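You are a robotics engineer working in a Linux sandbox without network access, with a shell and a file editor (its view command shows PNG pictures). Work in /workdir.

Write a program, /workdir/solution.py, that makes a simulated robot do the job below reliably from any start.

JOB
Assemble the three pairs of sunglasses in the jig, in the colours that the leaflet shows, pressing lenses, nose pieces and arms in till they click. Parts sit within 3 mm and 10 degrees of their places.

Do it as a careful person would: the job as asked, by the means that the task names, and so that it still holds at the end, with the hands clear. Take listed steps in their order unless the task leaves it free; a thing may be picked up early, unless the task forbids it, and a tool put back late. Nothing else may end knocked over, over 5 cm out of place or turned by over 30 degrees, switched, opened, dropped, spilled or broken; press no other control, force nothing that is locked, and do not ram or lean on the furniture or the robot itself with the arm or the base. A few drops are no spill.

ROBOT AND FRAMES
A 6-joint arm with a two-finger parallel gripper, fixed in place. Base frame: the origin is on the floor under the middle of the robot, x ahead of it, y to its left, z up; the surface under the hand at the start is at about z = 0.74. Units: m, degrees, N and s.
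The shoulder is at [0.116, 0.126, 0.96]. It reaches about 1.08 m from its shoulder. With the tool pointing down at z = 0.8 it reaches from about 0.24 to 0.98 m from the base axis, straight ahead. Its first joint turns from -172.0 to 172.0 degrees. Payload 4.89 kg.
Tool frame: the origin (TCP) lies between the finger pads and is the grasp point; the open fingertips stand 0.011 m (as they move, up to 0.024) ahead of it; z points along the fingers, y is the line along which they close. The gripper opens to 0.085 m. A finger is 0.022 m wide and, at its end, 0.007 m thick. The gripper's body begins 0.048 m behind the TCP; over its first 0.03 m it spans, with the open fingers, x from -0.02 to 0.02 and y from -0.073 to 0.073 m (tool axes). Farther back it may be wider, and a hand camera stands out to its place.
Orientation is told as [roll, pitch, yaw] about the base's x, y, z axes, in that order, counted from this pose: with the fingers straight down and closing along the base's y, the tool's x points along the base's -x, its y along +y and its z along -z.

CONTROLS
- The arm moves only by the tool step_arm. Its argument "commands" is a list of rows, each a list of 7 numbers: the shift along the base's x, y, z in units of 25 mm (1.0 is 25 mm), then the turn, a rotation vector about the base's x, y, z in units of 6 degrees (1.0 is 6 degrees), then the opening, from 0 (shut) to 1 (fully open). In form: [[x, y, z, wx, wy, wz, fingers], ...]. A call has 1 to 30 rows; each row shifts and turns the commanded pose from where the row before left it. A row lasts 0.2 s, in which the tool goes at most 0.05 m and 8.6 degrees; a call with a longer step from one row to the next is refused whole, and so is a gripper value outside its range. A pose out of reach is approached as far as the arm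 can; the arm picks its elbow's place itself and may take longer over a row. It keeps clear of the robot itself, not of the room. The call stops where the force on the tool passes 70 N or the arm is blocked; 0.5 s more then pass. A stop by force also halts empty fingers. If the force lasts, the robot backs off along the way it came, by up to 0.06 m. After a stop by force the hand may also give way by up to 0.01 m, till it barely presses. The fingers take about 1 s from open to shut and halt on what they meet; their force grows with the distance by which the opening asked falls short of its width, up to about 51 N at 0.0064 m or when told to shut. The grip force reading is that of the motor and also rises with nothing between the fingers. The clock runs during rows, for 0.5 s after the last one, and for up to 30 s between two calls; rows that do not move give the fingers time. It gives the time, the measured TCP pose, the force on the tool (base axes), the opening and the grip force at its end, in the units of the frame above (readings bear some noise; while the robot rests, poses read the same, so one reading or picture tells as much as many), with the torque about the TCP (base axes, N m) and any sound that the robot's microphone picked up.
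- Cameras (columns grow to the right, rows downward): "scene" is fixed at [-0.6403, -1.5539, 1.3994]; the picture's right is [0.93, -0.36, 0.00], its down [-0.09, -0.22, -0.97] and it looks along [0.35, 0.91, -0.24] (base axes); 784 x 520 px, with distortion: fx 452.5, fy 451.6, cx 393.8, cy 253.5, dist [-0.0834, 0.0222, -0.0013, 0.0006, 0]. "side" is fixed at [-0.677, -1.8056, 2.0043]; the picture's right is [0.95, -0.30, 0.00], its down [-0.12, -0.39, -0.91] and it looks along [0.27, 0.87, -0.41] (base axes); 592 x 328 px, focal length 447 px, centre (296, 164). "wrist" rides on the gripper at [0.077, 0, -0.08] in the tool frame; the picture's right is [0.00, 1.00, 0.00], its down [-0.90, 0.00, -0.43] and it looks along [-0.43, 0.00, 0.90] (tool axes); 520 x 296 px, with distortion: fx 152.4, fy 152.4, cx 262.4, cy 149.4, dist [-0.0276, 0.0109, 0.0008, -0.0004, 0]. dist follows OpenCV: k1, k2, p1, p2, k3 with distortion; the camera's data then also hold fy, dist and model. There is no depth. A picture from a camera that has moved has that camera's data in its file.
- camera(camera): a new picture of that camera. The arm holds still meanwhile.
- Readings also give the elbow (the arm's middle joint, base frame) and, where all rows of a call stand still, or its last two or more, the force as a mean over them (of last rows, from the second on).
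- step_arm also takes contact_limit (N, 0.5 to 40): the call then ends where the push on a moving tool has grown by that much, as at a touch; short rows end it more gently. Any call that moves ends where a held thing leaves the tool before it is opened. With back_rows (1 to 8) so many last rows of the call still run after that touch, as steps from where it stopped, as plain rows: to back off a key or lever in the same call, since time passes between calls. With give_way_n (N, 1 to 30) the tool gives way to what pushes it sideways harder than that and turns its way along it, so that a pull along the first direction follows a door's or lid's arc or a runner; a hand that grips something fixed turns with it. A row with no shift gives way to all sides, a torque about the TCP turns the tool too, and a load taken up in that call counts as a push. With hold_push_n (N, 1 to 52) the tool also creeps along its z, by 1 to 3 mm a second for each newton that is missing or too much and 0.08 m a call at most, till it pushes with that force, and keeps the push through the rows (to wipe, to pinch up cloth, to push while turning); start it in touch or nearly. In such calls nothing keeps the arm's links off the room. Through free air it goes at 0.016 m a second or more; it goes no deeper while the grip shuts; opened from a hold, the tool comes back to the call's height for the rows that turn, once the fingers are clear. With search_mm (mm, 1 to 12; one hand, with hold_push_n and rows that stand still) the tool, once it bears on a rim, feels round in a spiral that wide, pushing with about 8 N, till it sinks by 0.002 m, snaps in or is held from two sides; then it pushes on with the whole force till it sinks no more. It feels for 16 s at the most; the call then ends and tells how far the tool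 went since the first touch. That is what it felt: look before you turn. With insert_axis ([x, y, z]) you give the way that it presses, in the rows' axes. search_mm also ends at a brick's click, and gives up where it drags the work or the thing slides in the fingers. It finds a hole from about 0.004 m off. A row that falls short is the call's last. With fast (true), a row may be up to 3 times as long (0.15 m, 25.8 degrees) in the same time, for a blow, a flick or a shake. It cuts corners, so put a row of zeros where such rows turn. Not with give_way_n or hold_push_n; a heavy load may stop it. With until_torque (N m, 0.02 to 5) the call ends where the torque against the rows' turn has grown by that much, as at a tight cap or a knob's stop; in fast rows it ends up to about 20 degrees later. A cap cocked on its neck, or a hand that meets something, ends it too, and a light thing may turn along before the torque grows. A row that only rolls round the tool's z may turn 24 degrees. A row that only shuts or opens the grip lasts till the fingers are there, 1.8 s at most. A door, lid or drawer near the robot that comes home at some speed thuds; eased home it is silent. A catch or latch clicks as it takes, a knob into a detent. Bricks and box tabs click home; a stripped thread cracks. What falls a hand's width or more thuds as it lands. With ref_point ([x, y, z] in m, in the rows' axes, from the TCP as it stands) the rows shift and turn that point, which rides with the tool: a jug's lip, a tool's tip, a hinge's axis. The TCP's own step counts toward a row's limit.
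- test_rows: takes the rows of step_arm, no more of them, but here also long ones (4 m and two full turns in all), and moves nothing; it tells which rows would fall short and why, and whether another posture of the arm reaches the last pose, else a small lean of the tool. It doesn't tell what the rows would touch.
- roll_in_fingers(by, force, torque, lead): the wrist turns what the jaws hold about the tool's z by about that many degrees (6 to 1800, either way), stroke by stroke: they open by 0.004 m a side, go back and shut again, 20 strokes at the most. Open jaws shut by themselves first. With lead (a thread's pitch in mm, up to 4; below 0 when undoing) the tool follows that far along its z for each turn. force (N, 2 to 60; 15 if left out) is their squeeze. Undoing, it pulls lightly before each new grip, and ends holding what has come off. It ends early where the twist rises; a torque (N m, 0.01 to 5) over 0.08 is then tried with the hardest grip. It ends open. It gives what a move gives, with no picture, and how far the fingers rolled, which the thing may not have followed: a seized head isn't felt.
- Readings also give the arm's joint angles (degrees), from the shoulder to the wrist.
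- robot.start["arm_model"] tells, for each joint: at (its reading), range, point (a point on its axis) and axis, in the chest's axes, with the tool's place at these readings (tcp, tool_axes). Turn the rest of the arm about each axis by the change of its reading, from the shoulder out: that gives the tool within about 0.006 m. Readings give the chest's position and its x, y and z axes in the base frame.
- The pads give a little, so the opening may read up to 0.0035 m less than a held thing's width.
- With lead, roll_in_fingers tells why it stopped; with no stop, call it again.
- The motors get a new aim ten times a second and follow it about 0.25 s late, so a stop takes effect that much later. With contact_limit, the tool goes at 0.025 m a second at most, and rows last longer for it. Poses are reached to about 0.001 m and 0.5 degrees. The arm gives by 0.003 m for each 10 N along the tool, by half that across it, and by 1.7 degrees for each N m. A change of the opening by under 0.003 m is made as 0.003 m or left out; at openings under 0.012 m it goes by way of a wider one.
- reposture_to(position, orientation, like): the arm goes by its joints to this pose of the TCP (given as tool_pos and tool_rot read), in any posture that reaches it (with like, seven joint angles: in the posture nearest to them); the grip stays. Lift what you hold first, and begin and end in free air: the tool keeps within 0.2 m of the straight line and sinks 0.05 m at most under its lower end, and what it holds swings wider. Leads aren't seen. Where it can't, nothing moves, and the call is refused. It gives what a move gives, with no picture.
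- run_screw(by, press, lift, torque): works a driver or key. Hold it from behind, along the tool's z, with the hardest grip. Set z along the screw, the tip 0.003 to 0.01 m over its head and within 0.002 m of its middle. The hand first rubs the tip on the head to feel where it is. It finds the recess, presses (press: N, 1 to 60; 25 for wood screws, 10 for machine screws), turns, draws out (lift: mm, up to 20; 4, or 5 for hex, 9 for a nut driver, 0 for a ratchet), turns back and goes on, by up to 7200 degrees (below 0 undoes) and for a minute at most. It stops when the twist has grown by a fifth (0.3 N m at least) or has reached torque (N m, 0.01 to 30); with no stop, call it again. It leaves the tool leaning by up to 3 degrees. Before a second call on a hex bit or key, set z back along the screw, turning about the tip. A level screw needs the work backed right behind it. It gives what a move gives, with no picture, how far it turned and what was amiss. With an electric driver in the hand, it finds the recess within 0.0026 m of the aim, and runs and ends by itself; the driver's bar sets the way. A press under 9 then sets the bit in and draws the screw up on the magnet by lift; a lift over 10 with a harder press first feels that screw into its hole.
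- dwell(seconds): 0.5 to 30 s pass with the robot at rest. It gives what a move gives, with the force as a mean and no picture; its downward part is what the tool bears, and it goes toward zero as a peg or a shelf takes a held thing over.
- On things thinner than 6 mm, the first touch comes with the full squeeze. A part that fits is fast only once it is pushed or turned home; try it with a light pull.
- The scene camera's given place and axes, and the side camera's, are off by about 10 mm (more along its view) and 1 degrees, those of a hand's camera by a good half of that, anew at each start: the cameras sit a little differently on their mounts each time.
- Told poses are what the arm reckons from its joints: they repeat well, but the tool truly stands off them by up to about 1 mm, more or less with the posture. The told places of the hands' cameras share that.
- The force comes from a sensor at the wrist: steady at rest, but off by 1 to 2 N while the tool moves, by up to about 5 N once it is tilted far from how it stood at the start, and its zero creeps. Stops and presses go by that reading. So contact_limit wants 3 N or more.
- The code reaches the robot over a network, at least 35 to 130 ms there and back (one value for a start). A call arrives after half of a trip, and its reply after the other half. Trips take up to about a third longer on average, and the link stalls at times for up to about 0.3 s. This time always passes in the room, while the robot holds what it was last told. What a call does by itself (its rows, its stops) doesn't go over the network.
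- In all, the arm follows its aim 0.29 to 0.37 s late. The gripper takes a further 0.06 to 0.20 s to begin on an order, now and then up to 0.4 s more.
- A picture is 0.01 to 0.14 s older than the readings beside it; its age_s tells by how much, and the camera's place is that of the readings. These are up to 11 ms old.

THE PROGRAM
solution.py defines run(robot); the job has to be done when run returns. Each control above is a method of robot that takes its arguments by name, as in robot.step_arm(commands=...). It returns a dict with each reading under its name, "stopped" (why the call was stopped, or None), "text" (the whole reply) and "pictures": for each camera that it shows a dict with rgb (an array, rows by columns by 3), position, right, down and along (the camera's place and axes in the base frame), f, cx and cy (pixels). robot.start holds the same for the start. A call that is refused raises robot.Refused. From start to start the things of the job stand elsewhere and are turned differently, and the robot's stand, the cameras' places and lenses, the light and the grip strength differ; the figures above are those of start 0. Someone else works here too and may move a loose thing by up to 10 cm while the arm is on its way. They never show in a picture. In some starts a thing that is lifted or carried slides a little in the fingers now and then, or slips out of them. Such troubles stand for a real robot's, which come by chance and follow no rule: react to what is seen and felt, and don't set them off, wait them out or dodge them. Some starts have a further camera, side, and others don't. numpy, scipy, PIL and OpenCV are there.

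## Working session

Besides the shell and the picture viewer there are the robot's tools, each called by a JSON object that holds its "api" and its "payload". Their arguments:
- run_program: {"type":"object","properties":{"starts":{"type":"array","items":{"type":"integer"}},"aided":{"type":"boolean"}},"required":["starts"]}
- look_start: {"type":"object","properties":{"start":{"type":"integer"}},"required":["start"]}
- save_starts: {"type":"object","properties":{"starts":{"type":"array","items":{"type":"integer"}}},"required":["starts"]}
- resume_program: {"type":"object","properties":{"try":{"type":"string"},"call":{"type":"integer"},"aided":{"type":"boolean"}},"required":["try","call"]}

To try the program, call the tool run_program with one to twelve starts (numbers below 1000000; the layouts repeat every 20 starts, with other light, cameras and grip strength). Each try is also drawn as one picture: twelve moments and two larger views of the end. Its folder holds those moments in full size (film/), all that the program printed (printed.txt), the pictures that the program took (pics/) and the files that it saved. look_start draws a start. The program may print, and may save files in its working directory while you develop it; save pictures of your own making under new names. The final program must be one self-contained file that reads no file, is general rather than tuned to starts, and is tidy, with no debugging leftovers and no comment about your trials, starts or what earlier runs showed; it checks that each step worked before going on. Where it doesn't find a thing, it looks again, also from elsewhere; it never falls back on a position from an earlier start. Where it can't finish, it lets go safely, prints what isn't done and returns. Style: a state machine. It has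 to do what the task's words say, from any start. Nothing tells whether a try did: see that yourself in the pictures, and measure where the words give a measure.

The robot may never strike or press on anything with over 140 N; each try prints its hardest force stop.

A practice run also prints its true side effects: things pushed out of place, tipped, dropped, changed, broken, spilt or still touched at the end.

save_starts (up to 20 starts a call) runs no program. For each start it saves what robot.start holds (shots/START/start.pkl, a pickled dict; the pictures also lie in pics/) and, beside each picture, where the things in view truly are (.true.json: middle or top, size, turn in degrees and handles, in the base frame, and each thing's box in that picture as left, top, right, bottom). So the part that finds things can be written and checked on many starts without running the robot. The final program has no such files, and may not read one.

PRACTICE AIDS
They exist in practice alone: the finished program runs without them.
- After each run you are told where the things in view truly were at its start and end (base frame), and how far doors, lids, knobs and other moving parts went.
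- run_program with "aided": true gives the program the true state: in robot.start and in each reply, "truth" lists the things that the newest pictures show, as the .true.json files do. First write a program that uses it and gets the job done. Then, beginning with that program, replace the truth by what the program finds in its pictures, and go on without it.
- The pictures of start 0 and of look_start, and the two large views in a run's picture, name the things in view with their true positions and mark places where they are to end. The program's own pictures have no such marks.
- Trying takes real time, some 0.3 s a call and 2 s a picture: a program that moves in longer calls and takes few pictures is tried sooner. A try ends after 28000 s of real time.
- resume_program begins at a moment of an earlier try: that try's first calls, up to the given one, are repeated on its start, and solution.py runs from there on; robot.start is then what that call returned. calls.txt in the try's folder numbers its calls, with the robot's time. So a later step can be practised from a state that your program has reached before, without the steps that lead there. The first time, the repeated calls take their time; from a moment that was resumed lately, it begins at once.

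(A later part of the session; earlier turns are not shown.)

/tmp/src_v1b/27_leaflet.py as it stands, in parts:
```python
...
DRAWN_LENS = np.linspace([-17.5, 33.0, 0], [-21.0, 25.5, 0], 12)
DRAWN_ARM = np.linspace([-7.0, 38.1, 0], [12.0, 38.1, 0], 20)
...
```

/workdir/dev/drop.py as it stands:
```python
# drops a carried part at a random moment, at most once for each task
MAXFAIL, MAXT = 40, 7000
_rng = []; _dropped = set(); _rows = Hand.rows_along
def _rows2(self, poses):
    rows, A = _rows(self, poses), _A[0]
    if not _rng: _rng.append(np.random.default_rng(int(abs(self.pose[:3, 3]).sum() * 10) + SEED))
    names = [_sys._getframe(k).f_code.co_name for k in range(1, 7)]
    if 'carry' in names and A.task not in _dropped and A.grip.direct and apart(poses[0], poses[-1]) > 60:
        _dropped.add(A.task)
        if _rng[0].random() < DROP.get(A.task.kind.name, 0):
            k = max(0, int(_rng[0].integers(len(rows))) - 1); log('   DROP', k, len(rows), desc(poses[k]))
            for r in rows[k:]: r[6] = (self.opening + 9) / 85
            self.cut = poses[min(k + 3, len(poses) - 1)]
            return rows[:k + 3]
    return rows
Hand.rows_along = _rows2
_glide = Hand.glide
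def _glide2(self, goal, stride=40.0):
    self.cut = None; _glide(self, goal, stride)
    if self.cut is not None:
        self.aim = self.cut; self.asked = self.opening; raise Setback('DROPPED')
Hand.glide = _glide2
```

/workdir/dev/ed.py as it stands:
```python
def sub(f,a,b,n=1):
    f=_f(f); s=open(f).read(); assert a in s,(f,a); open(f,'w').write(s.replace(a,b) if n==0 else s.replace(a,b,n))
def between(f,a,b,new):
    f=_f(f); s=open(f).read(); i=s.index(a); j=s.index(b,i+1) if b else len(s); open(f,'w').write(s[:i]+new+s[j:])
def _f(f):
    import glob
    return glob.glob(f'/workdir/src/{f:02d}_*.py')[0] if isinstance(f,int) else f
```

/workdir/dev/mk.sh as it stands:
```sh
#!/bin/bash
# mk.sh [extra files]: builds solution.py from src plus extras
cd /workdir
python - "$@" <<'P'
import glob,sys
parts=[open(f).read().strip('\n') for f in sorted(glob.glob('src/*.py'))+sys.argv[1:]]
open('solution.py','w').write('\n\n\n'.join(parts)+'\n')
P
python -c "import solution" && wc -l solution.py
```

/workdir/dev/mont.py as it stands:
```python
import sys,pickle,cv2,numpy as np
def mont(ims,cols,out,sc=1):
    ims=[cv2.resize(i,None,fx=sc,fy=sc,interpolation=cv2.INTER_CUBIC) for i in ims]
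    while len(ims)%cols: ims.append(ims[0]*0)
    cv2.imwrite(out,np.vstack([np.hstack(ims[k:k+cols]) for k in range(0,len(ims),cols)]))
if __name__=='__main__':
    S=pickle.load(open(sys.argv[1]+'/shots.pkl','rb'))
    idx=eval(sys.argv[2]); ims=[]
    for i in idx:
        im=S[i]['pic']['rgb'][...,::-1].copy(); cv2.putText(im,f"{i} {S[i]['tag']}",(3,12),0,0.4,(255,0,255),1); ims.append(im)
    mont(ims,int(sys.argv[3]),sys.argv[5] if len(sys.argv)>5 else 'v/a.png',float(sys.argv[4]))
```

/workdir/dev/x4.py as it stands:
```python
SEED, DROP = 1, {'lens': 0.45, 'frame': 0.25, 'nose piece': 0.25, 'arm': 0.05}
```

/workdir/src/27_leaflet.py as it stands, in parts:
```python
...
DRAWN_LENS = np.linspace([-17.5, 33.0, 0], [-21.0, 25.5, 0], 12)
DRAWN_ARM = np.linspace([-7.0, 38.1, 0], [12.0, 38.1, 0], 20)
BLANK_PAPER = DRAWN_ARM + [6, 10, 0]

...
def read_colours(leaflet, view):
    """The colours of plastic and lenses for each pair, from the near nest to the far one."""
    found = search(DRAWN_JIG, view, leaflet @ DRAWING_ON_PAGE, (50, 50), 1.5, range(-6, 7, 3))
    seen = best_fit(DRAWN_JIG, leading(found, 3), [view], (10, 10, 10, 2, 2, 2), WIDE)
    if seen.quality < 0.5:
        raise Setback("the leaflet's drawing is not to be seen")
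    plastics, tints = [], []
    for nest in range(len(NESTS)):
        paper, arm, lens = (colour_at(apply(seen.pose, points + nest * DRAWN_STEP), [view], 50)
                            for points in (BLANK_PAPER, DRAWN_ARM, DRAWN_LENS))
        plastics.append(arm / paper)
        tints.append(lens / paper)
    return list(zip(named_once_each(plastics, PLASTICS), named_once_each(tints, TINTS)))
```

```bash
cd /workdir && export OMP_NUM_THREADS=1 OPENBLAS_NUM_THREADS=1 PYTHONPATH=$PYTHONPATH:dev:.; cat > dev/t.py <<'E'
from ed import *
sub(27,'''DRAWN_ARM = np.linspace([-7.0, 38.1, 0], [12.0, 38.1, 0], 20)
BLANK_PAPER = DRAWN_ARM + [6, 10, 0]''','''DRAWN_ARMS = np.vstack([np.linspace([x, y, 0], [x + 12, y, 0], 20)
                        for x, y in ((-8.0, 38.1), (-27.3, -7.5))])
BLANK_PAPER = np.linspace([-1.0, 48.0, 0], [18.0, 48.0, 0], 20)''')
sub(27,'(BLANK_PAPER, DRAWN_ARM, DRAWN_LENS)','(BLANK_PAPER, DRAWN_ARMS, DRAWN_LENS)')
E
python dev/t.py; echo "SEED, DROP = 5, {'lens': 0.35, 'frame': 0.25, 'nose piece': 0.35, 'arm': 0.3}" > dev/x4.py; dev/mk.sh dev/dbg.py dev/x4.py dev/drop.py; python dev/leaf_margin.py | cut -c1-80
```

```text
2203 solution.py
030_start11 [(0.71, 0.63, 'whiredbla'), (0.71, 1.04, 'blubrogre')] [0.65 0.66 0.
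030_start12 [(0.98, 0.56, 'whiredbla'), (0.7, 1.06, 'blubrogre')] [0.56 0.56 0.5
030_start13 [(0.96, 0.58, 'whiredbla'), (0.75, 1.01, 'blubrogre')] [0.52 0.52 0.
030_start9 [(1.04, 0.45, 'whiredbla'), (0.82, 0.98, 'blubrogre')] [0.59 0.58 0.5
033_start15 [(0.85, 0.65, 'whiredbla'), (0.76, 0.99, 'blubrogre')] [0.56 0.55 0.
033_start17 [(0.81, 0.51, 'whiredbla'), (0.72, 1.05, 'blubrogre')] [0.69 0.66 0.
036_start20 [(0.87, 0.59, 'whiredbla'), (0.73, 1.02, 'blubrogre')] [0.6  0.58 0.
036_start21 [(0.71, 0.64, 'whiredbla'), (0.69, 1.04, 'blubrogre')] [0.71 0.72 0.
036_start22 [(0.84, 0.58, 'whiredbla'), (0.65, 1.06, 'blubrogre')] [0.61 0.61 0.
036_start23 [(1.07, 0.44, 'whiredbla'), (0.59, 1.13, 'blubrogre')] [0.52 0.52 0.
036_start38 [(0.77, 0.55, 'whiredbla'), (0.74, 1.01, 'blubrogre')] [0.7  0.69 0.
036_start39 [(0.84, 0.64, 'whiredbla'), (0.75, 0.96, 'blubrogre')] [0.57 0.56 0.
037_start26 [(0.96, 0.46, 'whiredbla'), (0.69, 1.07, 'blubrogre')] [0.57 0.56 0.
037_start27 [(0.65, 0.72, 'whiredbla'), (0.61, 1.14, 'blubrogre')] [0.72 0.72 0.
037_start29 [(1.02, 0.49, 'whiredbla'), (0.83, 0.95, 'blubrogre')] [0.58 0.57 0.
037_start31 [(1.25, 0.33, 'whiredbla'), (0.8, 0.95, 'blubrogre')] [0.44 0.44 0.4
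037_start33 [(0.89, 0.58, 'whiredbla'), (0.76, 1.01, 'blubrogre')] [0.55 0.54 0.
039_start110 [(0.8, 0.7, 'whiredbla'), (0.75, 1.03, 'blubrogre')] [0.54 0.53 0.5
039_start115 [(0.89, 0.64, 'whiredbla'), (0.8, 0.99, 'blubrogre')] [0.53 0.52 0.
049_start110 [(0.87, 0.65, 'whiredbla'), (0.83, 0.95, 'blubrogre')] [0.52 0.52 0
049_start115 [(0.9, 0.66, 'whiredbla'), (0.82, 0.98, 'blubrogre')] [0.52 0.52 0.
049_start120 [(1.0, 0.44, 'whiredbla'), (0.78, 0.96, 'blubrogre')] [0.58 0.57 0.
049_start121 [(0.89, 0.52, 'whiredbla'), (0.72, 1.03, 'blubrogre')] [0.58 0.58 0
049_start122 [(0.78, 0.56, 'whiredbla'), (0.7, 1.01, 'blubrogre')] [0.62 0.61 0.
049_start123 [(0.89, 0.62, 'whiredbla'), (0.64, 1.07, 'blubrogre')] [0.59 0.58 0
```

{"api": "run_program", "payload": {"starts": [64,65,66,67,68,69], "aided": true}}

```text
start 64: the program ran to its end; ended at 2933 s after 1700 calls; force stops 0; side effects: none; picture: runs/050_start64/film.png
truly, at the start (base frame, m): black frame middle [0.597, 0.203, 0.747], turned -89.0 degrees; red frame middle [0.503, 0.426, 0.747], turned -90.0 degrees; white frame middle [0.677, 0.093, 0.747], turned -87.0 degrees; green lens middle [0.544, -0.268, 0.756], turned -95.0 degrees; green lens middle [0.6, -0.337, 0.763], turned -90.0 degrees; brown lens middle [0.512, -0.337, 0.763], turned -83.0 degrees; brown lens middle [0.69, -0.265, 0.763], turned -92.0 degrees; blue lens middle [0.603, -0.264, 0.763], turned -83.0 degrees; blue lens middle [0.69, -0.344, 0.763], turned -86.0 degrees; nose piece middle [0.411, -0.047, 0.745], turned -59.0 degrees; nose piece middle [0.412, 0.282, 0.745], turned -100.0 degrees; nose piece middle [0.493, 0.228, 0.745], turned 33.0 degrees; black arm middle [0.66, -0.461, 0.814],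 turned 0.0 degrees; black arm middle [0.54, -0.461, 0.814], turned 0.0 degrees; red arm middle [0.5, -0.461, 0.814], turned 0.0 degrees; red arm middle [0.62, -0.461, 0.814], turned 0.0 degrees
truly, at the end (base frame, m): black frame middle [0.69, -0.07, 0.757], turned -90.0 degrees; red frame middle [0.605, -0.07, 0.757], turned -91.0 degrees; white frame middle [0.52, -0.07, 0.757], turned -91.0 degrees; green lens middle [0.69, -0.036, 0.754], turned -89.0 degrees; green lens middle [0.689, -0.104, 0.754], turned -90.0 degrees; brown lens middle [0.605, -0.036, 0.754], turned 89.0 degrees; brown lens middle [0.604, -0.104, 0.754], turned -92.0 degrees; blue lens middle [0.519, -0.104, 0.754], turned -89.0 degrees; blue lens middle [0.52, -0.036, 0.754], turned 91.0 degrees; nose piece middle [0.692, -0.07, 0.76], turned -90.0 degrees; nose piece middle [0.608, -0.07, 0.76], turned -90.0 degrees; nose piece middle [0.523, -0.07, 0.76], turned -90.0 degrees; black arm middle [0.689, -0.137, 0.823], turned -90.0 degrees; black arm middle [0.69, -0.004, 0.823], turned -90.0 degrees; red arm middle [0.606, -0.004, 0.823], turned -90.0 degrees; red arm middle [0.604, -0.137, 0.823], turned -90.0 degrees
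550s align blue lens of pair 1: DROPPED
701s align green lens of pair 3: DROPPED
806s align brown lens of pair 2: DROPPED
931s align brown lens of pair 2: DROPPED
1236s align nose piece of pair 3: DROPPED
1733s gauge red arm of pair 2: DROPPED
2015s gauge white arm of pair 1: DROPPED
white arm of pair 1: it is not to be found
All three pairs are assembled.

start 65: the program ran to its end; ended at 1912 s after 1186 calls; force stops 0; side effects: none; picture: runs/050_start65/film.png
truly, at the start (base frame, m): black frame middle [0.683, 0.015, 0.747], turned 19.0 degrees; red frame middle [0.518, 0.094, 0.747], turned -84.0 degrees; white frame middle [0.663, 0.339, 0.747], turned -137.0 degrees; green lens middle [0.612, -0.321, 0.763], turned -92.0 degrees; green lens middle [0.705, -0.395, 0.763], turned -86.0 degrees; brown lens middle [0.647, -0.395, 0.749], turned -98.0 degrees; blue lens middle [0.696, -0.314, 0.763], turned -87.0 degrees; blue lens middle [0.781, -0.392, 0.763], turned -98.0 degrees; black arm middle [0.76, -0.511, 0.814], turned 0.0 degrees; black arm middle [0.64, -0.511, 0.814], turned 0.0 degrees; red arm middle [0.6, -0.511, 0.814], turned 0.0 degrees; red arm middle [0.72, -0.511, 0.814], turned 0.0 degrees; white arm middle [0.68, -0.511, 0.814], turned 0.0 degrees; white arm middle [0.8, -0.511, 0.814], turned 0.0 degrees
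truly, at the end (base frame, m): black frame middle [0.79, -0.12, 0.757], turned -90.0 degrees; red frame middle [0.705, -0.121, 0.757], turned -89.0 degrees; white frame middle [0.619, -0.12, 0.757], turned -90.0 degrees; green lens middle [0.79, -0.086, 0.754], turned -89.0 degrees; green lens middle [0.79, -0.154, 0.754], turned -91.0 degrees; brown lens middle [0.704, -0.087, 0.754], turned -88.0 degrees; brown lens middle [0.706, -0.155, 0.754], turned -89.0 degrees; blue lens middle [0.619, -0.154, 0.754], turned -89.0 degrees; blue lens middle [0.619, -0.086, 0.754], turned -90.0 degrees; nose piece middle [0.708, -0.121, 0.76], turned -88.0 degrees; nose piece middle [0.793, -0.12, 0.76], turned -89.0 degrees; nose piece middle [0.622, -0.12, 0.76], turned -91.0 degrees; black arm middle [0.79, -0.187, 0.823], turned -90.0 degrees; black arm middle [0.79, -0.054, 0.823], turned -90.0 degrees; red arm middle [0.704, -0.054, 0.823], turned -90.0 degrees; red arm middle [0.706, -0.187, 0.823], turned -90.0 degrees
288s align red frame of pair 2: DROPPED
382s align white frame of pair 1: DROPPED
852s align brown lens of pair 2: DROPPED
966s align nose piece of pair 3: DROPPED
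1210s align nose piece of pair 1: DROPPED
1383s gauge red arm of pair 2: DROPPED
All three pairs are assembled.

start 66: the program ran to its end; ended at 4762 s after 3171 calls; force stops 0; side effects: none; picture: runs/050_start66/film.png
truly, at the start (base frame, m): black frame middle [0.655, 0.101, 0.747], turned -124.0 degrees; red frame middle [0.511, 0.16, 0.747], turned 112.0 degrees; white frame middle [0.719, 0.293, 0.747], turned 77.0 degrees; green lens middle [0.543, -0.314, 0.756], turned -85.0 degrees; green lens middle [0.607, -0.399, 0.763], turned -100.0 degrees; brown lens middle [0.515, -0.388, 0.763], turned -90.0 degrees; brown lens middle [0.685, -0.313, 0.763], turned -98.0 degrees; blue lens middle [0.6, -0.323, 0.763], turned -90.0 degrees; blue lens middle [0.686, -0.391, 0.763], turned -87.0 degrees; nose piece middle [0.65, 0.263, 0.745], turned -170.0 degrees; nose piece middle [0.581, 0.268, 0.745], turned 55.0 degrees; black arm middle [0.66, -0.511, 0.814], turned 0.0 degrees; black arm middle [0.54, -0.511, 0.814], turned 0.0 degrees; red arm middle [0.5, -0.511, 0.814], turned 0.0 degrees; red arm middle [0.62, -0.511, 0.814], turned 0.0 degrees; white arm middle [0.58, -0.511, 0.814], turned 0.0 degrees
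truly, at the end (base frame, m): black frame middle [0.689, -0.121, 0.757], turned -90.0 degrees; red frame middle [0.605, -0.121, 0.757], turned -90.0 degrees; white frame middle [0.521, -0.12, 0.757], turned -90.0 degrees; green lens middle [0.689, -0.087, 0.754], turned -89.0 degrees; green lens middle [0.608, -0.4, 0.762], turned -97.0 degrees; brown lens middle [0.605, -0.155, 0.754], turned -90.0 degrees; brown lens middle [0.605, -0.087, 0.754], turned -90.0 degrees; blue lens middle [0.52, -0.154, 0.754], turned -88.0 degrees; blue lens middle [0.521, -0.086, 0.754], turned -90.0 degrees; nose piece middle [0.608, -0.121, 0.76], turned -89.0 degrees; nose piece middle [0.523, -0.12, 0.76], turned -89.0 degrees; nose piece middle [0.692, -0.121, 0.76], turned -90.0 degrees; black arm middle [0.689, -0.188, 0.823], turned -90.0 degrees; black arm middle [0.689, -0.054, 0.823], turned -89.0 degrees; red arm middle [0.605, -0.054, 0.823], turned -89.0 degrees; red arm middle [0.605, -0.187, 0.823], turned -91.0 degrees
324s align red frame of pair 2: DROPPED
521s align blue lens of pair 1: DROPPED
680s align brown lens of pair 2: DROPPED
734s set_aside brown lens of pair 2: a move was stopped: stopped in row 1: the held thing left the tool; th
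842s align brown lens of pair 2: DROPPED
886s align brown lens of pair 2: a move was stopped: stopped in row 3: the held thing left the tool; th
1079s pick green lens of pair 3: the fingers missed it
1096s locate green lens of pair 3: it is no longer where it was
1541s search green lens of pair 3: a move was stopped: stopped in row 9: the arm was blocked (forearm on 
1551s locate green lens of pair 3: it is no longer where it was
green lens of pair 3: it is not to be found
2394s locate green lens of pair 3: it is no longer where it was
green lens of pair 3: it is not to be found
2936s locate green lens of pair 3: it is no longer where it was
green lens of pair 3: it is not to be found
3499s align nose piece of pair 2: it slipped out of the fingers
3564s pick nose piece of pair 2: it slipped out of the fingers
3635s set_aside nose piece of pair 2: it slipped out of the fingers
3851s gauge red arm of pair 2: a move was stopped: stopped in row 15: the held thing left the tool; t
3910s pick red arm of pair 2: the fingers missed it
3953s set_aside red arm of pair 2: a move was stopped: stopped in row 20: the held thing left the tool; t
4155s gauge black arm of pair 3: DROPPED
4468s gauge black arm of pair 3: DROPPED
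Not done: green lens of pair 3

start 67: the program ran to its end; ended at 2782 s after 1620 calls; force stops 1, the hardest at 70 N; side effects: none; picture: runs/050_start67/film.png
truly, at the start (base frame, m): black frame middle [0.877, -0.033, 0.747], turned -101.0 degrees; red frame middle [0.571, 0.501, 0.747], turned -176.0 degrees; white frame middle [0.834, 0.217, 0.747], turned -9.0 degrees; green lens middle [0.596, -0.21, 0.749], turned -91.0 degrees; green lens middle [0.649, -0.293, 0.763], turned -102.0 degrees; brown lens middle [0.572, -0.282, 0.763], turned -106.0 degrees; brown lens middle [0.713, -0.215, 0.758], turned -89.0 degrees; blue lens middle [0.65, -0.222, 0.763], turned -90.0 degrees; blue lens middle [0.735, -0.288, 0.763], turned -90.0 degrees; nose piece middle [0.644, 0.143, 0.745], turned 55.0 degrees; nose piece middle [0.558, 0.246, 0.745], turned -16.0 degrees; nose piece middle [0.755, 0.32, 0.745], turned 56.0 degrees; black arm middle [0.71, -0.411, 0.814], turned 0.0 degrees; black arm middle [0.59, -0.411, 0.814], turned 0.0 degrees; red arm middle [0.55, -0.411, 0.814], turned 0.0 degrees; red arm middle [0.67, -0.411, 0.814], turned 0.0 degrees
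truly, at the end (base frame, m): black frame middle [0.739, -0.021, 0.757], turned -90.0 degrees; red frame middle [0.655, -0.02, 0.757], turned -90.0 degrees; white frame middle [0.57, -0.02, 0.757], turned -90.0 degrees; green lens middle [0.739, 0.013, 0.754], turned -92.0 degrees; green lens middle [0.739, -0.055, 0.754], turned -91.0 degrees; brown lens middle [0.654, 0.014, 0.754], turned -88.0 degrees; brown lens middle [0.655, -0.054, 0.754], turned -90.0 degrees; blue lens middle [0.57, -0.054, 0.754], turned -89.0 degrees; blue lens middle [0.57, 0.014, 0.754], turned -91.0 degrees; nose piece middle [0.742, -0.021, 0.76], turned -89.0 degrees; nose piece middle [0.573, -0.021, 0.76], turned -88.0 degrees; nose piece middle [0.658, -0.02, 0.76], turned -89.0 degrees; black arm middle [0.739, 0.046, 0.823], turned -89.0 degrees; black arm middle [0.739, -0.087, 0.823], turned -90.0 degrees; red arm middle [0.654, 0.047, 0.823], turned -89.0 degrees; red arm middle [0.655, -0.087, 0.823], turned -90.0 degrees
385s pick white frame of pair 1: a move was stopped: stopped in row 2: the held thing left the tool; th
482s align blue lens of pair 1: DROPPED
712s align brown lens of pair 2: DROPPED
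1376s gauge black arm of pair 3: a move was stopped: stopped in row 11: the held thing left the tool; t
1492s set_aside black arm of pair 3: a move was stopped: stopped in row 4: the held thing left the tool; th
1622s set_aside black arm of pair 3: a move was stopped: stopped in row 19: the held thing left the tool; t
black arm of pair 3: there is no room to grip it
black arm of pair 3: there is no room to grip it
1813s gauge red arm of pair 2: DROPPED
black arm of pair 3: there is no room to grip it
2212s gauge black arm of pair 3: DROPPED
2269s gauge black arm of pair 3: a move was stopped: stopped in row 7: the held thing left the tool; th
2502s gauge black arm of pair 3: a move was stopped: stopped in row 14: the held thing left the tool; t
black arm of pair 3: there is no room to grip it
black arm of pair 3: there is no room to grip it
All three pairs are assembled.

start 68: the program ran to its end; ended at 2589 s after 1579 calls; force stops 2, the hardest at 70 N; side effects: none; picture: runs/050_start68/film.png
truly, at the start (base frame, m): black frame middle [0.496, 0.307, 0.747], turned 87.0 degrees; red frame middle [0.438, 0.006, 0.747], turned 66.0 degrees; white frame middle [0.739, 0.17, 0.747], turned -171.0 degrees; green lens middle [0.515, -0.223, 0.763], turned -90.0 degrees; green lens middle [0.62, -0.298, 0.758], turned -93.0 degrees; brown lens middle [0.507, -0.299, 0.763], turned -90.0 degrees; brown lens middle [0.685, -0.223, 0.763], turned -90.0 degrees; blue lens middle [0.572, -0.217, 0.757], turned -81.0 degrees; blue lens middle [0.695, -0.297, 0.762], turned -97.0 degrees; nose piece middle [0.755, 0.309, 0.745], turned -171.0 degrees; nose piece middle [0.581, 0.342, 0.745], turned 77.0 degrees; nose piece middle [0.608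, 0.165, 0.745], turned -176.0 degrees; black arm middle [0.66, -0.411, 0.814], turned 0.0 degrees; black arm middle [0.54, -0.411, 0.814], turned 0.0 degrees; red arm middle [0.5, -0.411, 0.814], turned 0.0 degrees; red arm middle [0.62, -0.411, 0.814], turned 0.0 degrees
truly, at the end (base frame, m): black frame middle [0.69, -0.02, 0.757], turned -89.0 degrees; red frame middle [0.605, -0.021, 0.757], turned -89.0 degrees; white frame middle [0.52, -0.021, 0.757], turned -90.0 degrees; green lens middle [0.689, 0.014, 0.754], turned -89.0 degrees; green lens middle [0.69, -0.054, 0.754], turned -88.0 degrees; brown lens middle [0.606, -0.055, 0.754], turned -91.0 degrees; brown lens middle [0.604, 0.013, 0.754], turned -89.0 degrees; blue lens middle [0.52, 0.013, 0.754], turned -88.0 degrees; blue lens middle [0.52, -0.055, 0.754], turned -89.0 degrees; nose piece middle [0.523, -0.021, 0.76], turned -88.0 degrees; nose piece middle [0.608, -0.021, 0.76], turned -88.0 degrees; nose piece middle [0.693, -0.02, 0.76], turned -89.0 degrees; black arm middle [0.691, -0.087, 0.823], turned -88.0 degrees; black arm middle [0.689, 0.047, 0.823], turned -89.0 degrees; red arm middle [0.604, 0.046, 0.823], turned -89.0 degrees; red arm middle [0.606, -0.087, 0.823], turned -89.0 degrees
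277s align white frame of pair 1: DROPPED
331s align white frame of pair 1: a move was stopped: stopped in row 4: the held thing left the tool; th
461s pick red frame of pair 2: a move was stopped: stopped in row 2: the held thing left the tool; th
522s align red frame of pair 2: DROPPED
709s align green lens of pair 3: DROPPED
1124s pick brown lens of pair 2: it slipped out of the fingers
1268s align blue lens of pair 1: DROPPED
1379s align nose piece of pair 3: DROPPED
1624s align nose piece of pair 1: it slipped out of the fingers
nose piece of pair 1: there is no room to grip it
nose piece of pair 1: there is no room to grip it
1946s gauge red arm of pair 2: DROPPED
2346s gauge black arm of pair 3: DROPPED
All three pairs are assembled.

start 69: the program ran to its end; ended at 3151 s after 1917 calls; force stops 0; side effects: none; picture: runs/050_start69/film.png
truly, at the start (base frame, m): black frame middle [0.583, -0.102, 0.747], turned -106.0 degrees; red frame middle [0.757, 0.082, 0.747], turned -71.0 degrees; white frame middle [0.704, 0.303, 0.747], turned -169.0 degrees; green lens middle [0.666, -0.315, 0.763], turned -100.0 degrees; green lens middle [0.75, -0.388, 0.763], turned -90.0 degrees; brown lens middle [0.671, -0.392, 0.763], turned -84.0 degrees; brown lens middle [0.835, -0.323, 0.763], turned -90.0 degrees; blue lens middle [0.75, -0.323, 0.763], turned -90.0 degrees; blue lens middle [0.835, -0.388, 0.763], turned -90.0 degrees; nose piece middle [0.662, 0.015, 0.745], turned 64.0 degrees; nose piece middle [0.621, 0.155, 0.745], turned 158.0 degrees; nose piece middle [0.79, 0.241, 0.745], turned -77.0 degrees; black arm middle [0.81, -0.511, 0.814], turned 0.0 degrees; black arm middle [0.69, -0.511, 0.814], turned 0.0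 degrees; red arm middle [0.65, -0.511, 0.814], turned 0.0 degrees; red arm middle [0.77, -0.511, 0.814], turned 0.0 degrees
truly, at the end (base frame, m): black frame middle [0.839, -0.121, 0.757], turned -90.0 degrees; red frame middle [0.754, -0.121, 0.757], turned -90.0 degrees; white frame middle [0.669, -0.12, 0.757], turned -90.0 degrees; green lens middle [0.839, -0.155, 0.754], turned -90.0 degrees; green lens middle [0.84, -0.087, 0.754], turned -91.0 degrees; brown lens middle [0.755, -0.087, 0.754], turned -92.0 degrees; brown lens middle [0.754, -0.155, 0.754], turned -92.0 degrees; blue lens middle [0.669, -0.154, 0.754], turned -89.0 degrees; blue lens middle [0.669, -0.086, 0.754], turned -90.0 degrees; nose piece middle [0.842, -0.12, 0.76], turned -95.0 degrees; nose piece middle [0.757, -0.12, 0.76], turned -90.0 degrees; nose piece middle [0.672, -0.12, 0.76], turned -90.0 degrees; black arm middle [0.839, -0.188, 0.823], turned -90.0 degrees; black arm middle [0.84, -0.054, 0.823], turned -90.0 degrees; red arm middle [0.755, -0.054, 0.823], turned -90.0 degrees; red arm middle [0.754, -0.187, 0.823], turned -90.0 degrees
340s align white frame of pair 1: DROPPED
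464s align green lens of pair 3: DROPPED
729s align blue lens of pair 1: DROPPED
832s align green lens of pair 3: DROPPED
1202s align nose piece of pair 1: DROPPED
1310s gauge red arm of pair 2: DROPPED
1641s gauge white arm of pair 1: DROPPED
1702s pick white arm of pair 1: the fingers missed it
1999s gauge white arm of pair 1: DROPPED
white arm of pair 1: there is no room to grip it
white arm of pair 1: there is no room to grip it
white arm of pair 1: there is no room to grip it
2347s locate white arm of pair 1: it is no longer where it was
white arm of pair 1: it is not to be found
white arm of pair 1: there is no room to grip it
white arm of pair 1: there is no room to grip it
white arm of pair 1: there is no room to grip it
white arm of pair 1: there is no room to grip it
white arm of pair 1: there is no room to grip it
white arm of pair 1: there is no room to grip it
white arm of pair 1: there is no room to grip it
white arm of pair 1: there is no room to grip it
white arm of pair 1: there is no room to grip it
white arm of pair 1: there is no room to grip it
white arm of pair 1: there is no room to grip it
white arm of pair 1: there is no room to grip it
Not done: white arm of pair 1
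```

```bash
cd /workdir && grep -n "blocked" runs/050_start66/calls.txt runs/050_start66/printed.txt | cut -c1-300; grep -n "blocked" runs/*/log.txt | cut -c1-260 | head; n=$(grep -n "^\[10[0-9][0-9]s.*locate green" runs/050_start66/log.txt | head -1 | cut -d: -f1); sed -n "$((n-1)),$((n+75))p" runs/050_start66/log.txt | cut -c1-200
```

```text
runs/050_start66/printed.txt:9:1541s search green lens of pair 3: a move was stopped: stopped in row 9: the arm was blocked (forearm on 
runs/050_start66/log.txt:497:   !! stopped in row 9: the arm was blocked (forearm on something outside); the commanded pose i [ 877.5 -633.7  851.7] y-34.2 t51.5 [-1.7  0.1 -3.8] 84.7
runs/050_start66/log.txt:498:   SETBACK a move was stopped: stopped in row 9: the arm was blocked (forearm on something outside); the commanded pose is now the measured one
[1000s c690] choose green lens of pair 3
[1000s c690] locate green lens of pair 3
   look #167 lens [ 685.2 -323.8  763.4] 24 
      green [1.6 3.7 1.8] q0.89 [ 685.4 -323.4  763.4] y89.7 t0.0 | true-est [-0.4  0.4 -0.4] y-90.0 t0
[1013s c699] plan green lens of pair 3
   grip [ 0.  -0.  18.6] y180.0 t0.0 38.0 45.0 0.0 True False take [ 685.4 -323.4  782. ] y-90.3 t0.0
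[1013s c699] pick green lens of pair 3
   fit pick lens #168 q0.86 [ 685.5 -323.2  763.4] y89.8 t0.0 d[0.1 0.2 0. ] r[0.  0.  0.1] | true-est [-0.5  0.2 -0.4] y-90.0 t0
   feel False [ 685.4 -322.9  782. ] y-90.1 t0.2 [0.  0.2 0.1] miss [  -5.7 -236.8    4.4]
   grip 34.0 -> 38.1 16.5N [ 685.4 -322.9  782.3] y-90.1 t0.2 [0.3 0.3 0. ]
[1027s c706] gauge green lens of pair 3
[1027s c706] align green lens of pair 3
   fit sight_held arm #169 q0.81 [690.7 -86.3 767.8] y-179.7 t89.9 d[ 0.  -0.9  0. ] r[-0. -0.  0.] | true-est [  -2.3 -432.7   46.1] y0.0 t2
   fit sight_held arm #169 q0.86 [690.6 -86.4 767.8] y-180.0 t89.9 d[-0.1 -1.  -0. ] r[ 0.7  0.  -0.3] | true-est [  -2.3 -433.    46. ] y0.0 t2
   fit align frame #169 q0.80 [ 691.  -120.4  750.1] y-89.9 t0.0 d[ 0.3 -0.7  0. ] r[ 0.  0. -0.] | true-est [-0.   0.4  0.4] y-90.0 t0
[1030s c709] set_in green lens of pair 3
   feel True [691. -85. 778.] y-89.6 t0.2 [ 0.  -0.3  0.5] miss [0.  0.1 5.4]
[1035s c713] review green lens of pair 3
   lies #170 [0.2 0.3] 0.3 | true-est [-0.1  0.2 -0.6] y-89.0 t0
[1037s c715] press green lens of pair 3
   feel True [690.8 -85.7 780.5] y-0.0 t0.1 [ 0.1 -0.3  0.6] miss [-0.1  0.7  2.2]
   !! heard: snap [690.5 -85.2 778.5] y-0.0 t0.5 [-4.6 -0.1 31.5] 22.8
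   push (36, 5, (3, 6, 0, -3, -6, -10, 10)) None [690.5 -85.8 779. ] y-0.0 t0.1 peak [-4.6 -0.1 31.5] miss [-0.5  0.6  0.7] 
[1056s c729] check green lens of pair 3
[1056s c729] choose green lens of pair 3
[1056s c729] locate green lens of pair 3
   look #173 lens [ 607.3 -398.6  762.8] 24 
      green [2.3 4.2 2. ] q0.81 [ 607.4 -398.9  762.8] y92.8 t36.3 | true-est [-0.4 -0.1  0.2] y-100.0 t36
[1068s c738] plan green lens of pair 3
   grip [11.   2.5 15.6] y-167.0 t30.0 38.0 48.25 20.5 False False take [ 613.3 -395.4  780.8] y-74.7 t20.2
[1068s c738] pick green lens of pair 3
   fit pick lens #174 q0.87 [ 607.1 -399.3  762.8] y92.6 t36.3 d[-0.3 -0.4  0. ] r[ 0.  -0.  -0.2] | true-est [-0.1  0.3  0.2] y-100.0 t36
   feel False [ 614.1 -396.4  780.5] y-75.0 t20.3 [0.2 0.  1.8] miss [ -85.  -243.9    3.7]
   grip 34.0 -> 40.5 29.0N [ 613.7 -396.4  780.7] y-75.1 t20.3 [ 0.1 -0.2  4.1]
   SETBACK the fingers missed it
[1079s c744] recover green lens of pair 3
[1082s c746] choose green lens of pair 3
[1082s c746] locate green lens of pair 3
   look #177 lens [ 607.1 -399.3  762.8] 24
   SETBACK it is no longer where it was
[1096s c755] recover green lens of pair 3
[1099s c757] choose green lens of pair 3
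[1099s c757] search green lens of pair 3
   look #179 lens [ 607.1 -399.3  762.8] 130 
      green [2.9 4.9 2.4] q0.79 [ 608.  -400.3  762.4] y-84.0 t33.9 | true-est [-0.   0.3 -0.4] y-97.0 t32
   look #182 lens [ 608.  -400.3  762.4] 24
   look #184 lens [ 600.2 -356.3  762.1] 130 
      green [2.3 4.2 2. ] q0.82 [ 608.6 -399.9  762.7] y94.8 t33.0 | true-est [-0.6 -0.1 -0.7] y-97.0 t32
   look #187 lens [ 608.6 -399.9  762.7] 24
   look #189 lens [ 600.2 -356.3  762.1] 130 
      green [2.6 4.6 2.2] q0.78 [ 608.6 -400.1  763.1] y96.3 t33.6 | true-est [-0.6  0.1 -1.1] y-97.0 t32
   look #192 lens [ 608.6 -400.1  763.1] 24
   look #194 lens [ 600.2 -356.3  762.1] 130 
      green [2.7 4.7 2.3] q0.83 [ 608.5 -400.4  761.1] y93.2 t32.4 | true-est [-0.5  0.4  0.9] y-97.0 t32
   look #197 lens [ 608.5 -400.4  761.1] 24
   look #198 lens [ 626.3 -439.8  740.1] 130 
      green [2.7 5.1 2.8] q0.83 [ 608.6 -400.9  763.2] y90.4 t34.0 | true-est [-0.6  0.9 -1.2] y-97.0 t32
   look #201 lens [ 608.6 -400.9  763.2] 24
   look #202 lens [ 626.  -259.8  740.1] 130 
      brown [6.2 3.4 1.1] q0.68 [ 603.9 -159.8  760.6] y97.0 t10.6 | true-est [ 1.1  5.8 -6.6] y-90.0 t0
   look #205 lens [ 603.9 -159.8  760.6] 24
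   look #206 lens [ 456.3 -440.1  740.1] 130 
      brown [12.4 10.2  7. ] q0.61 [ 498.9 -320.4  759.8] y-89.8 t34.0 | true-est [109.1 -79.6   2.2] y-97.0 t32
   look #209 lens [ 498.9 -320.4  759.8] 24
   look #210 lens [ 796.3 -439.5  740.1] 130
   look #211 lens [ 456.  -260.1  740.1] 130 
      blue [3.4 4.4 7.7] q0.80 [ 521.6 -145.7  756.6] y-0.5 t0.0 | true-est [-1.6 -7.3 -2.6] y-88.0 t0
   look #214 lens [ 521.6 -145.7  756.6] 24
   look #215 lens [ 626.7 -619.8  740.1] 130 
      brown [7.5 5.9 4.1] q0.85 [ 682.8 -510.6  781.4] y62.6 t0.0 | true-est [-74.8 110.6 -19.4] y-97.0 t32
   look #218 lens [ 682.8 -510.6  781.4] 24
   look #219 lens [ 796.  -259.5  740.1] 130
   look #220 lens [ 456.7 -620.1  740.1] 130 
      brown [6.1 4.6 2.9] q0.61 [ 493.1 -511.   781.4] y70.7 t0.0 | true-est [114.9 111.  -19.4] y-97.0 t32
   look #223 lens [ 493.1 -511.   781.4] 24
   look #224 lens [ 796.7 -619.5  740.1] 130
   look #225 lens [ 916.3 -439.3  740.1] 130
```

```bash
cd /workdir && grep -n -B1 -A7 "look #.* lens" runs/050_start66/log.txt | head -24 | cut -c1-200; cat dev/show.py
```

```text
12-      white [9.  8.5 7. ] q0.88 [ 580.7 -500.4  745.1] y176.4 t89.9 | true-est [-0.6 -0.3  0.9] y0.0 t2
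13:   look #16 lens [ 600.2 -356.3  762.1] 130 
14-      blue [ 1.8  4.7 10.3] q0.93 [ 600.4 -322.5  763.4] y90.2 t0.0 | true-est [-0.4 -0.5 -0.4] y-90.0 t0 
15-      green [1.8 4.  2.1] q0.92 [ 542.9 -314.3  755.7] y93.9 t20.2 | true-est [0.1 0.3 0.3] y-85.0 t23 
16-      blue [ 2.3  5.4 11.6] q0.90 [ 686.3 -391.4  763.4] y93.3 t0.0 | true-est [-0.3  0.4 -0.4] y-87.0 t0 
17-      brown [5.6 3.3 1.2] q0.83 [ 685.3 -312.9  763.4] y82.3 t0.0 | true-est [-0.3 -0.1 -0.4] y-98.0 t0 
18-      green [2.3 4.2 2. ] q0.81 [ 607.3 -398.6  762.8] y93.9 t36.3 | true-est [-0.3 -0.4  0.2] y-100.0 t36 
19-      brown [6.2 3.6 1.3] q0.75 [ 514.7 -387.9  762.4] y86.9 t2.1 | true-est [ 0.3 -0.1  0.6] y-90.0 t0
20-   look #17 frame [605.1  80.1 740.1] 130 
--
161-[496s c327] locate blue lens of pair 1
162:   look #92 lens [ 600.4 -322.5  763.4] 24 
163-      blue [2.  3.7 7.6] q0.89 [ 600.4 -322.5  763.4] y90.2 t0.0 | true-est [-0.4 -0.5 -0.4] y-90.0 t0
164-[508s c336] plan blue lens of pair 1
165-   grip [ 0.  -0.  18.6] y180.0 t0.0 38.0 45.0 0.0 True False take [ 600.4 -322.5  782. ] y-89.8 t0.0
166-[508s c336] pick blue lens of pair 1
167-   fit pick lens #93 q0.83 [ 600.6 -322.6  763.4] y90.0 t0.0 d[ 0.2 -0.   0. ] r[ 0.   0.  -0.2] | true-est [-0.6 -0.4 -0.4] y-90.0 t0
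168-   feel False [ 601.  -322.6  782.2] y-89.6 t0.2 [ 0.  -0.5 -0.4] miss [  80.5 -236.4    4.6]
169-   grip 34.0 -> 38.1 17.5N [ 601.  -322.6  782.3] y-89.6 t0.2 [ 0.2 -0.4  0.1]
--
176-[523s c346] search blue lens of pair 1
177:   look #95 lens [ 566.1 -220.3  740.1] 130 
178-      blue [1.6 4.6 9.4] q0.91 [ 600.7 -320.2  763.4] y91.1 t0.0 | true-est [-0.7  0.2 -0.4] y-89.0 t0
179:   look #98 lens [ 600.7 -320.2  763.4] 24 
from load import *
V=vs(sys.argv[1]); idx=eval(sys.argv[2]); ims=[bgr(V[i]) for i in idx]
if len(sys.argv)>5:
    x0,x1,y0,y1=eval(sys.argv[5]); ims=[im[y0:y1,x0:x1] for im in ims]
mont(ims,int(sys.argv[3]),'v/a.png',float(sys.argv[4]))
```

```bash
cd /workdir && export OMP_NUM_THREADS=1 OPENBLAS_NUM_THREADS=1 PYTHONPATH=$PYTHONPATH:dev:.; sed -n 478,503p runs/050_start66/log.txt | cut -c1-200; cat dev/load.py dev/why.py; python dev/show.py runs/050_start66 "[171,172,173,175,176,177,180,181,182]" 3 1 2>&1 | tail -1; ls runs/050_start66/film
```

```text
   look #249 lens [ 608.6 -400.7  759.9] 24
   look #251 lens [ 626.  -259.8  740.1] 130
   look #253 lens [ 456.3 -440.1  740.1] 130
   look #255 lens [ 796.3 -439.5  740.1] 130
   look #257 lens [ 456.  -260.1  740.1] 130 
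      blue [ 2.1  5.3 11.2] q0.77 [ 513.  -153.7  762.8] y88.0 t10.1 | true-est [ 7.   0.7 -8.8] y-88.0 t0
   look #260 lens [ 513.  -153.7  762.8] 24
   look #262 lens [ 626.7 -619.8  740.1] 130
   look #264 lens [ 796.  -259.5  740.1] 130
   look #266 lens [ 456.7 -620.1  740.1] 130
   look #268 lens [ 796.7 -619.5  740.1] 130
   look #270 lens [ 916.3 -439.3  740.1] 130
   look #272 lens [625.7 -79.8 740.1] 130
   look #274 lens [455.7 -80.1 740.1] 130 
      blue [1.8 4.5 7.3] q0.55 [ 514.2 -134.6  765.5] y68.9 t27.1 | true-est [  5.8 -18.4 -11.5] y-88.0 t0
   look #277 lens [ 514.2 -134.6  765.5] 24
   look #279 lens [795.7 -79.5 740.1] 130
   look #281 lens [ 916.7 -619.3  740.1] 130 
      green [4.7 5.4 4. ] q0.74 [1024.6 -749.4  748.7] y14.4 t24.3 | true-est [-416.6  349.4   13.3] y-97.0 t32
   !! stopped in row 9: the arm was blocked (forearm on something outside); the commanded pose i [ 877.5 -633.7  851.7] y-34.2 t51.5 [-1.7  0.1 -3.8] 84.7
   SETBACK a move was stopped: stopped in row 9: the arm was blocked (forearm on something outside); the commanded pose is now the measured one
   cpu 67
[1541s c1083] recover green lens of pair 3
[1543s c1085] choose green lens of pair 3
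[1543s c1085] locate green lens of pair 3
   SETBACK it is no longer where it was
import glob,pickle,sys,time
import numpy as np
np.set_printoptions(precision=2,suppress=True,linewidth=170)
for _f in sorted(glob.glob('/workdir/src/*.py')): exec(compile(open(_f).read(),_f,'exec'))
from mont import mont
def tool_of(s):
    T=np.eye(4);T[:3,:3]=s['R'];T[:3,3]=s['p']*1000;return T
def views_of(run,corr=np.eye(4),tag=None):
    return [View(s['pic'],tool_of(s),s['opening']*1000,corr) for s in pickle.load(open(f'/workdir/runs/{run}/shots.pkl','rb')) if tag is None or s['tag']==tag]
def desc(T): return f"{T[:3,3]} yaw {yaw_of(T):.1f} tilt {tilt_of(T):.1f}"
def overlay(view,items,size=300,half=None):
    uv=[view.project(apply(p,s.edges_from(apply(inverse(p),view.pose[:3,3]))[0])) for s,p in items]
    a=np.vstack(uv); c=(a.min(0)+a.max(0))/2; half=half or np.ptp(a,axis=0).max()/2+8; k=size/2/half
    rgb=view.rgb*(0.6+0.4*view.free[...,None])+(1-view.free[...,None])*np.array([0,0,40])
    im=cv2.warpAffine(rgb[...,::-1].clip(0,255).astype(np.uint8),np.array([[k,0,size/2-k*c[0]],[0,k,size/2-k*c[1]]]),(size,size),flags=cv2.INTER_CUBIC)
    for u,col in zip(uv,itertools.cycle([(255,0,255),(0,255,255),(255,255,0)])):
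        for q in np.round((u-c)*k+size/2).astype(int):
            if 0<=q[0]<size and 0<=q[1]<size: im[q[1],q[0]]=col
    return im
def shots(run):
    run=glob.glob(f'/workdir/runs/{run}')[0]; out=[]
    for name in sorted(glob.glob(run+'/shots*.pk')):
        with open(name,'rb') as f:
            while True:
                try: out.append(pickle.load(f))
                except EOFError: break
    return out
def vs(run,corr=None,tag=None):
    out=[]
    for n,s in enumerate(shots(run)):
        if tag is None or s['tag']==tag:
            v=View(s['pic'],tool_of(s),s['opening']*1000,s['corr'] if corr is None else corr); v.truth=s['truth']; v.tag=s['tag'].replace('/_view',''); v.n=n; out.append(v)
    return out
def bgr(v,txt=None):
    im=v.rgb[...,::-1].clip(0,255).astype(np.uint8).copy(); cv2.putText(im,txt or f"{v.n} {v.tag}",(3,12),0,0.4,(255,0,255),1); return im
def R(s): return f'01[123]_start{s}'
def things(V):
    T={}
    for v in V:
        for t in v.truth or []: T[t['name'],tuple(t['centre'])]=dict(t,c=np.array(t['centre'])*1000)
    return list(T.values())
def states(run):
    out=[]
    with open(glob.glob(f'/workdir/runs/{run}')[0]+'/states.pk','rb') as f:
        while True:
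            try: out.append(pickle.load(f))
            except EOFError: return out
class FakeRobot:
    class Refused(Exception): pass
    def __init__(s,n): s.start=pickle.load(open(f'/workdir/shots/{n%20}/start.pkl','rb'))
    def test_rows(s,**k): return dict(text='')
def machine(run,call):
    d=[d for d in states(run) if d['call']==call][-1]
    A=Assembly(FakeRobot(int(run.split('start')[1])))
    vars(A).update(d['own']); vars(A.bench).update(d['bench']); vars(A.hand).update(d['hand'])
    P = A.bench.parts = [_part(p) for p in d['parts']]
    A.tasks = [Task(**dict(t, kind=KINDS[t['kind']], fitted=_fitted(t, P, A.bench))) for t in d['tasks']]
    A.frames = {k: P[i] for k, i in d['frames'].items()}
    A.part = None if d['part'] is None else P[d['part']]; A.task = None if d['task'] is None else A.tasks[d['task']]
    A.grip = d['grip'] and Grip(**d['grip']); return A
def _part(p):
    p = dict(p, kind=KINDS[p['kind']])
    if 'colour' in p: p['shade'] = np.array(p['kind'].palette.get(p.pop('colour'), (1, 1, 1)))
    p.pop('sure', 0)
    return Part(**p)
def _fitted(t, P, b):
    return min((p for p in P if p.kind is KINDS[t['kind']]), key=lambda p: apart(p.pose, b.jig @ NESTS[t['nest']] @ t['seat'])) if t['done'] else None
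from load import *
A=machine(sys.argv[1],int(sys.argv[2])); b,h=A.bench,A.hand
print(A.task,desc(A.part.pose))
C=Bench.clear; import collections; why=collections.Counter(); n=[0]
names={id(v):k for k,v in globals().items() if isinstance(v,Solid)}
def clear(self,tool,opening,margin,but=None,load=()):
    r=C(self,tool,opening,margin,but,load)
    if not r:
        O=self.obstacles; obs=O(but); bad=[]
        self.obstacles=lambda but:[]
        if not C(self,tool,opening,margin,but,load): bad=['table']
        else:
          for o in obs:
            self.obstacles=lambda but:[o]
            if not C(self,tool,opening,margin,but,load): bad.append(names[id(o[0])]+str(o[1][:2,3].round()))
        del self.obstacles
        why[(margin,*bad)]+=1
    return r
Bench.clear=clear
R_=Hand.reaches
def reaches(s,g):
    r=R_(s,g)
    if not r: why['roll',round(s.wrist_roll(g))]+=1
    return r
Hand.reaches=reaches
t=time.time(); print(A.plan().__name__, time.time()-t, A.grip and (desc(A.part.pose@A.grip.tool),A.grip.cost)); print(*why.most_common(12),sep='\n')
IndexError: list index out of range
00_0s.png
01_108s.png
02_221s.png
03_529s.png
04_809s.png
05_1230s.png
06_1682s.png
07_2419s.png
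08_2824s.png
09_3482s.png
10_4075s.png
11_4762s.png
```

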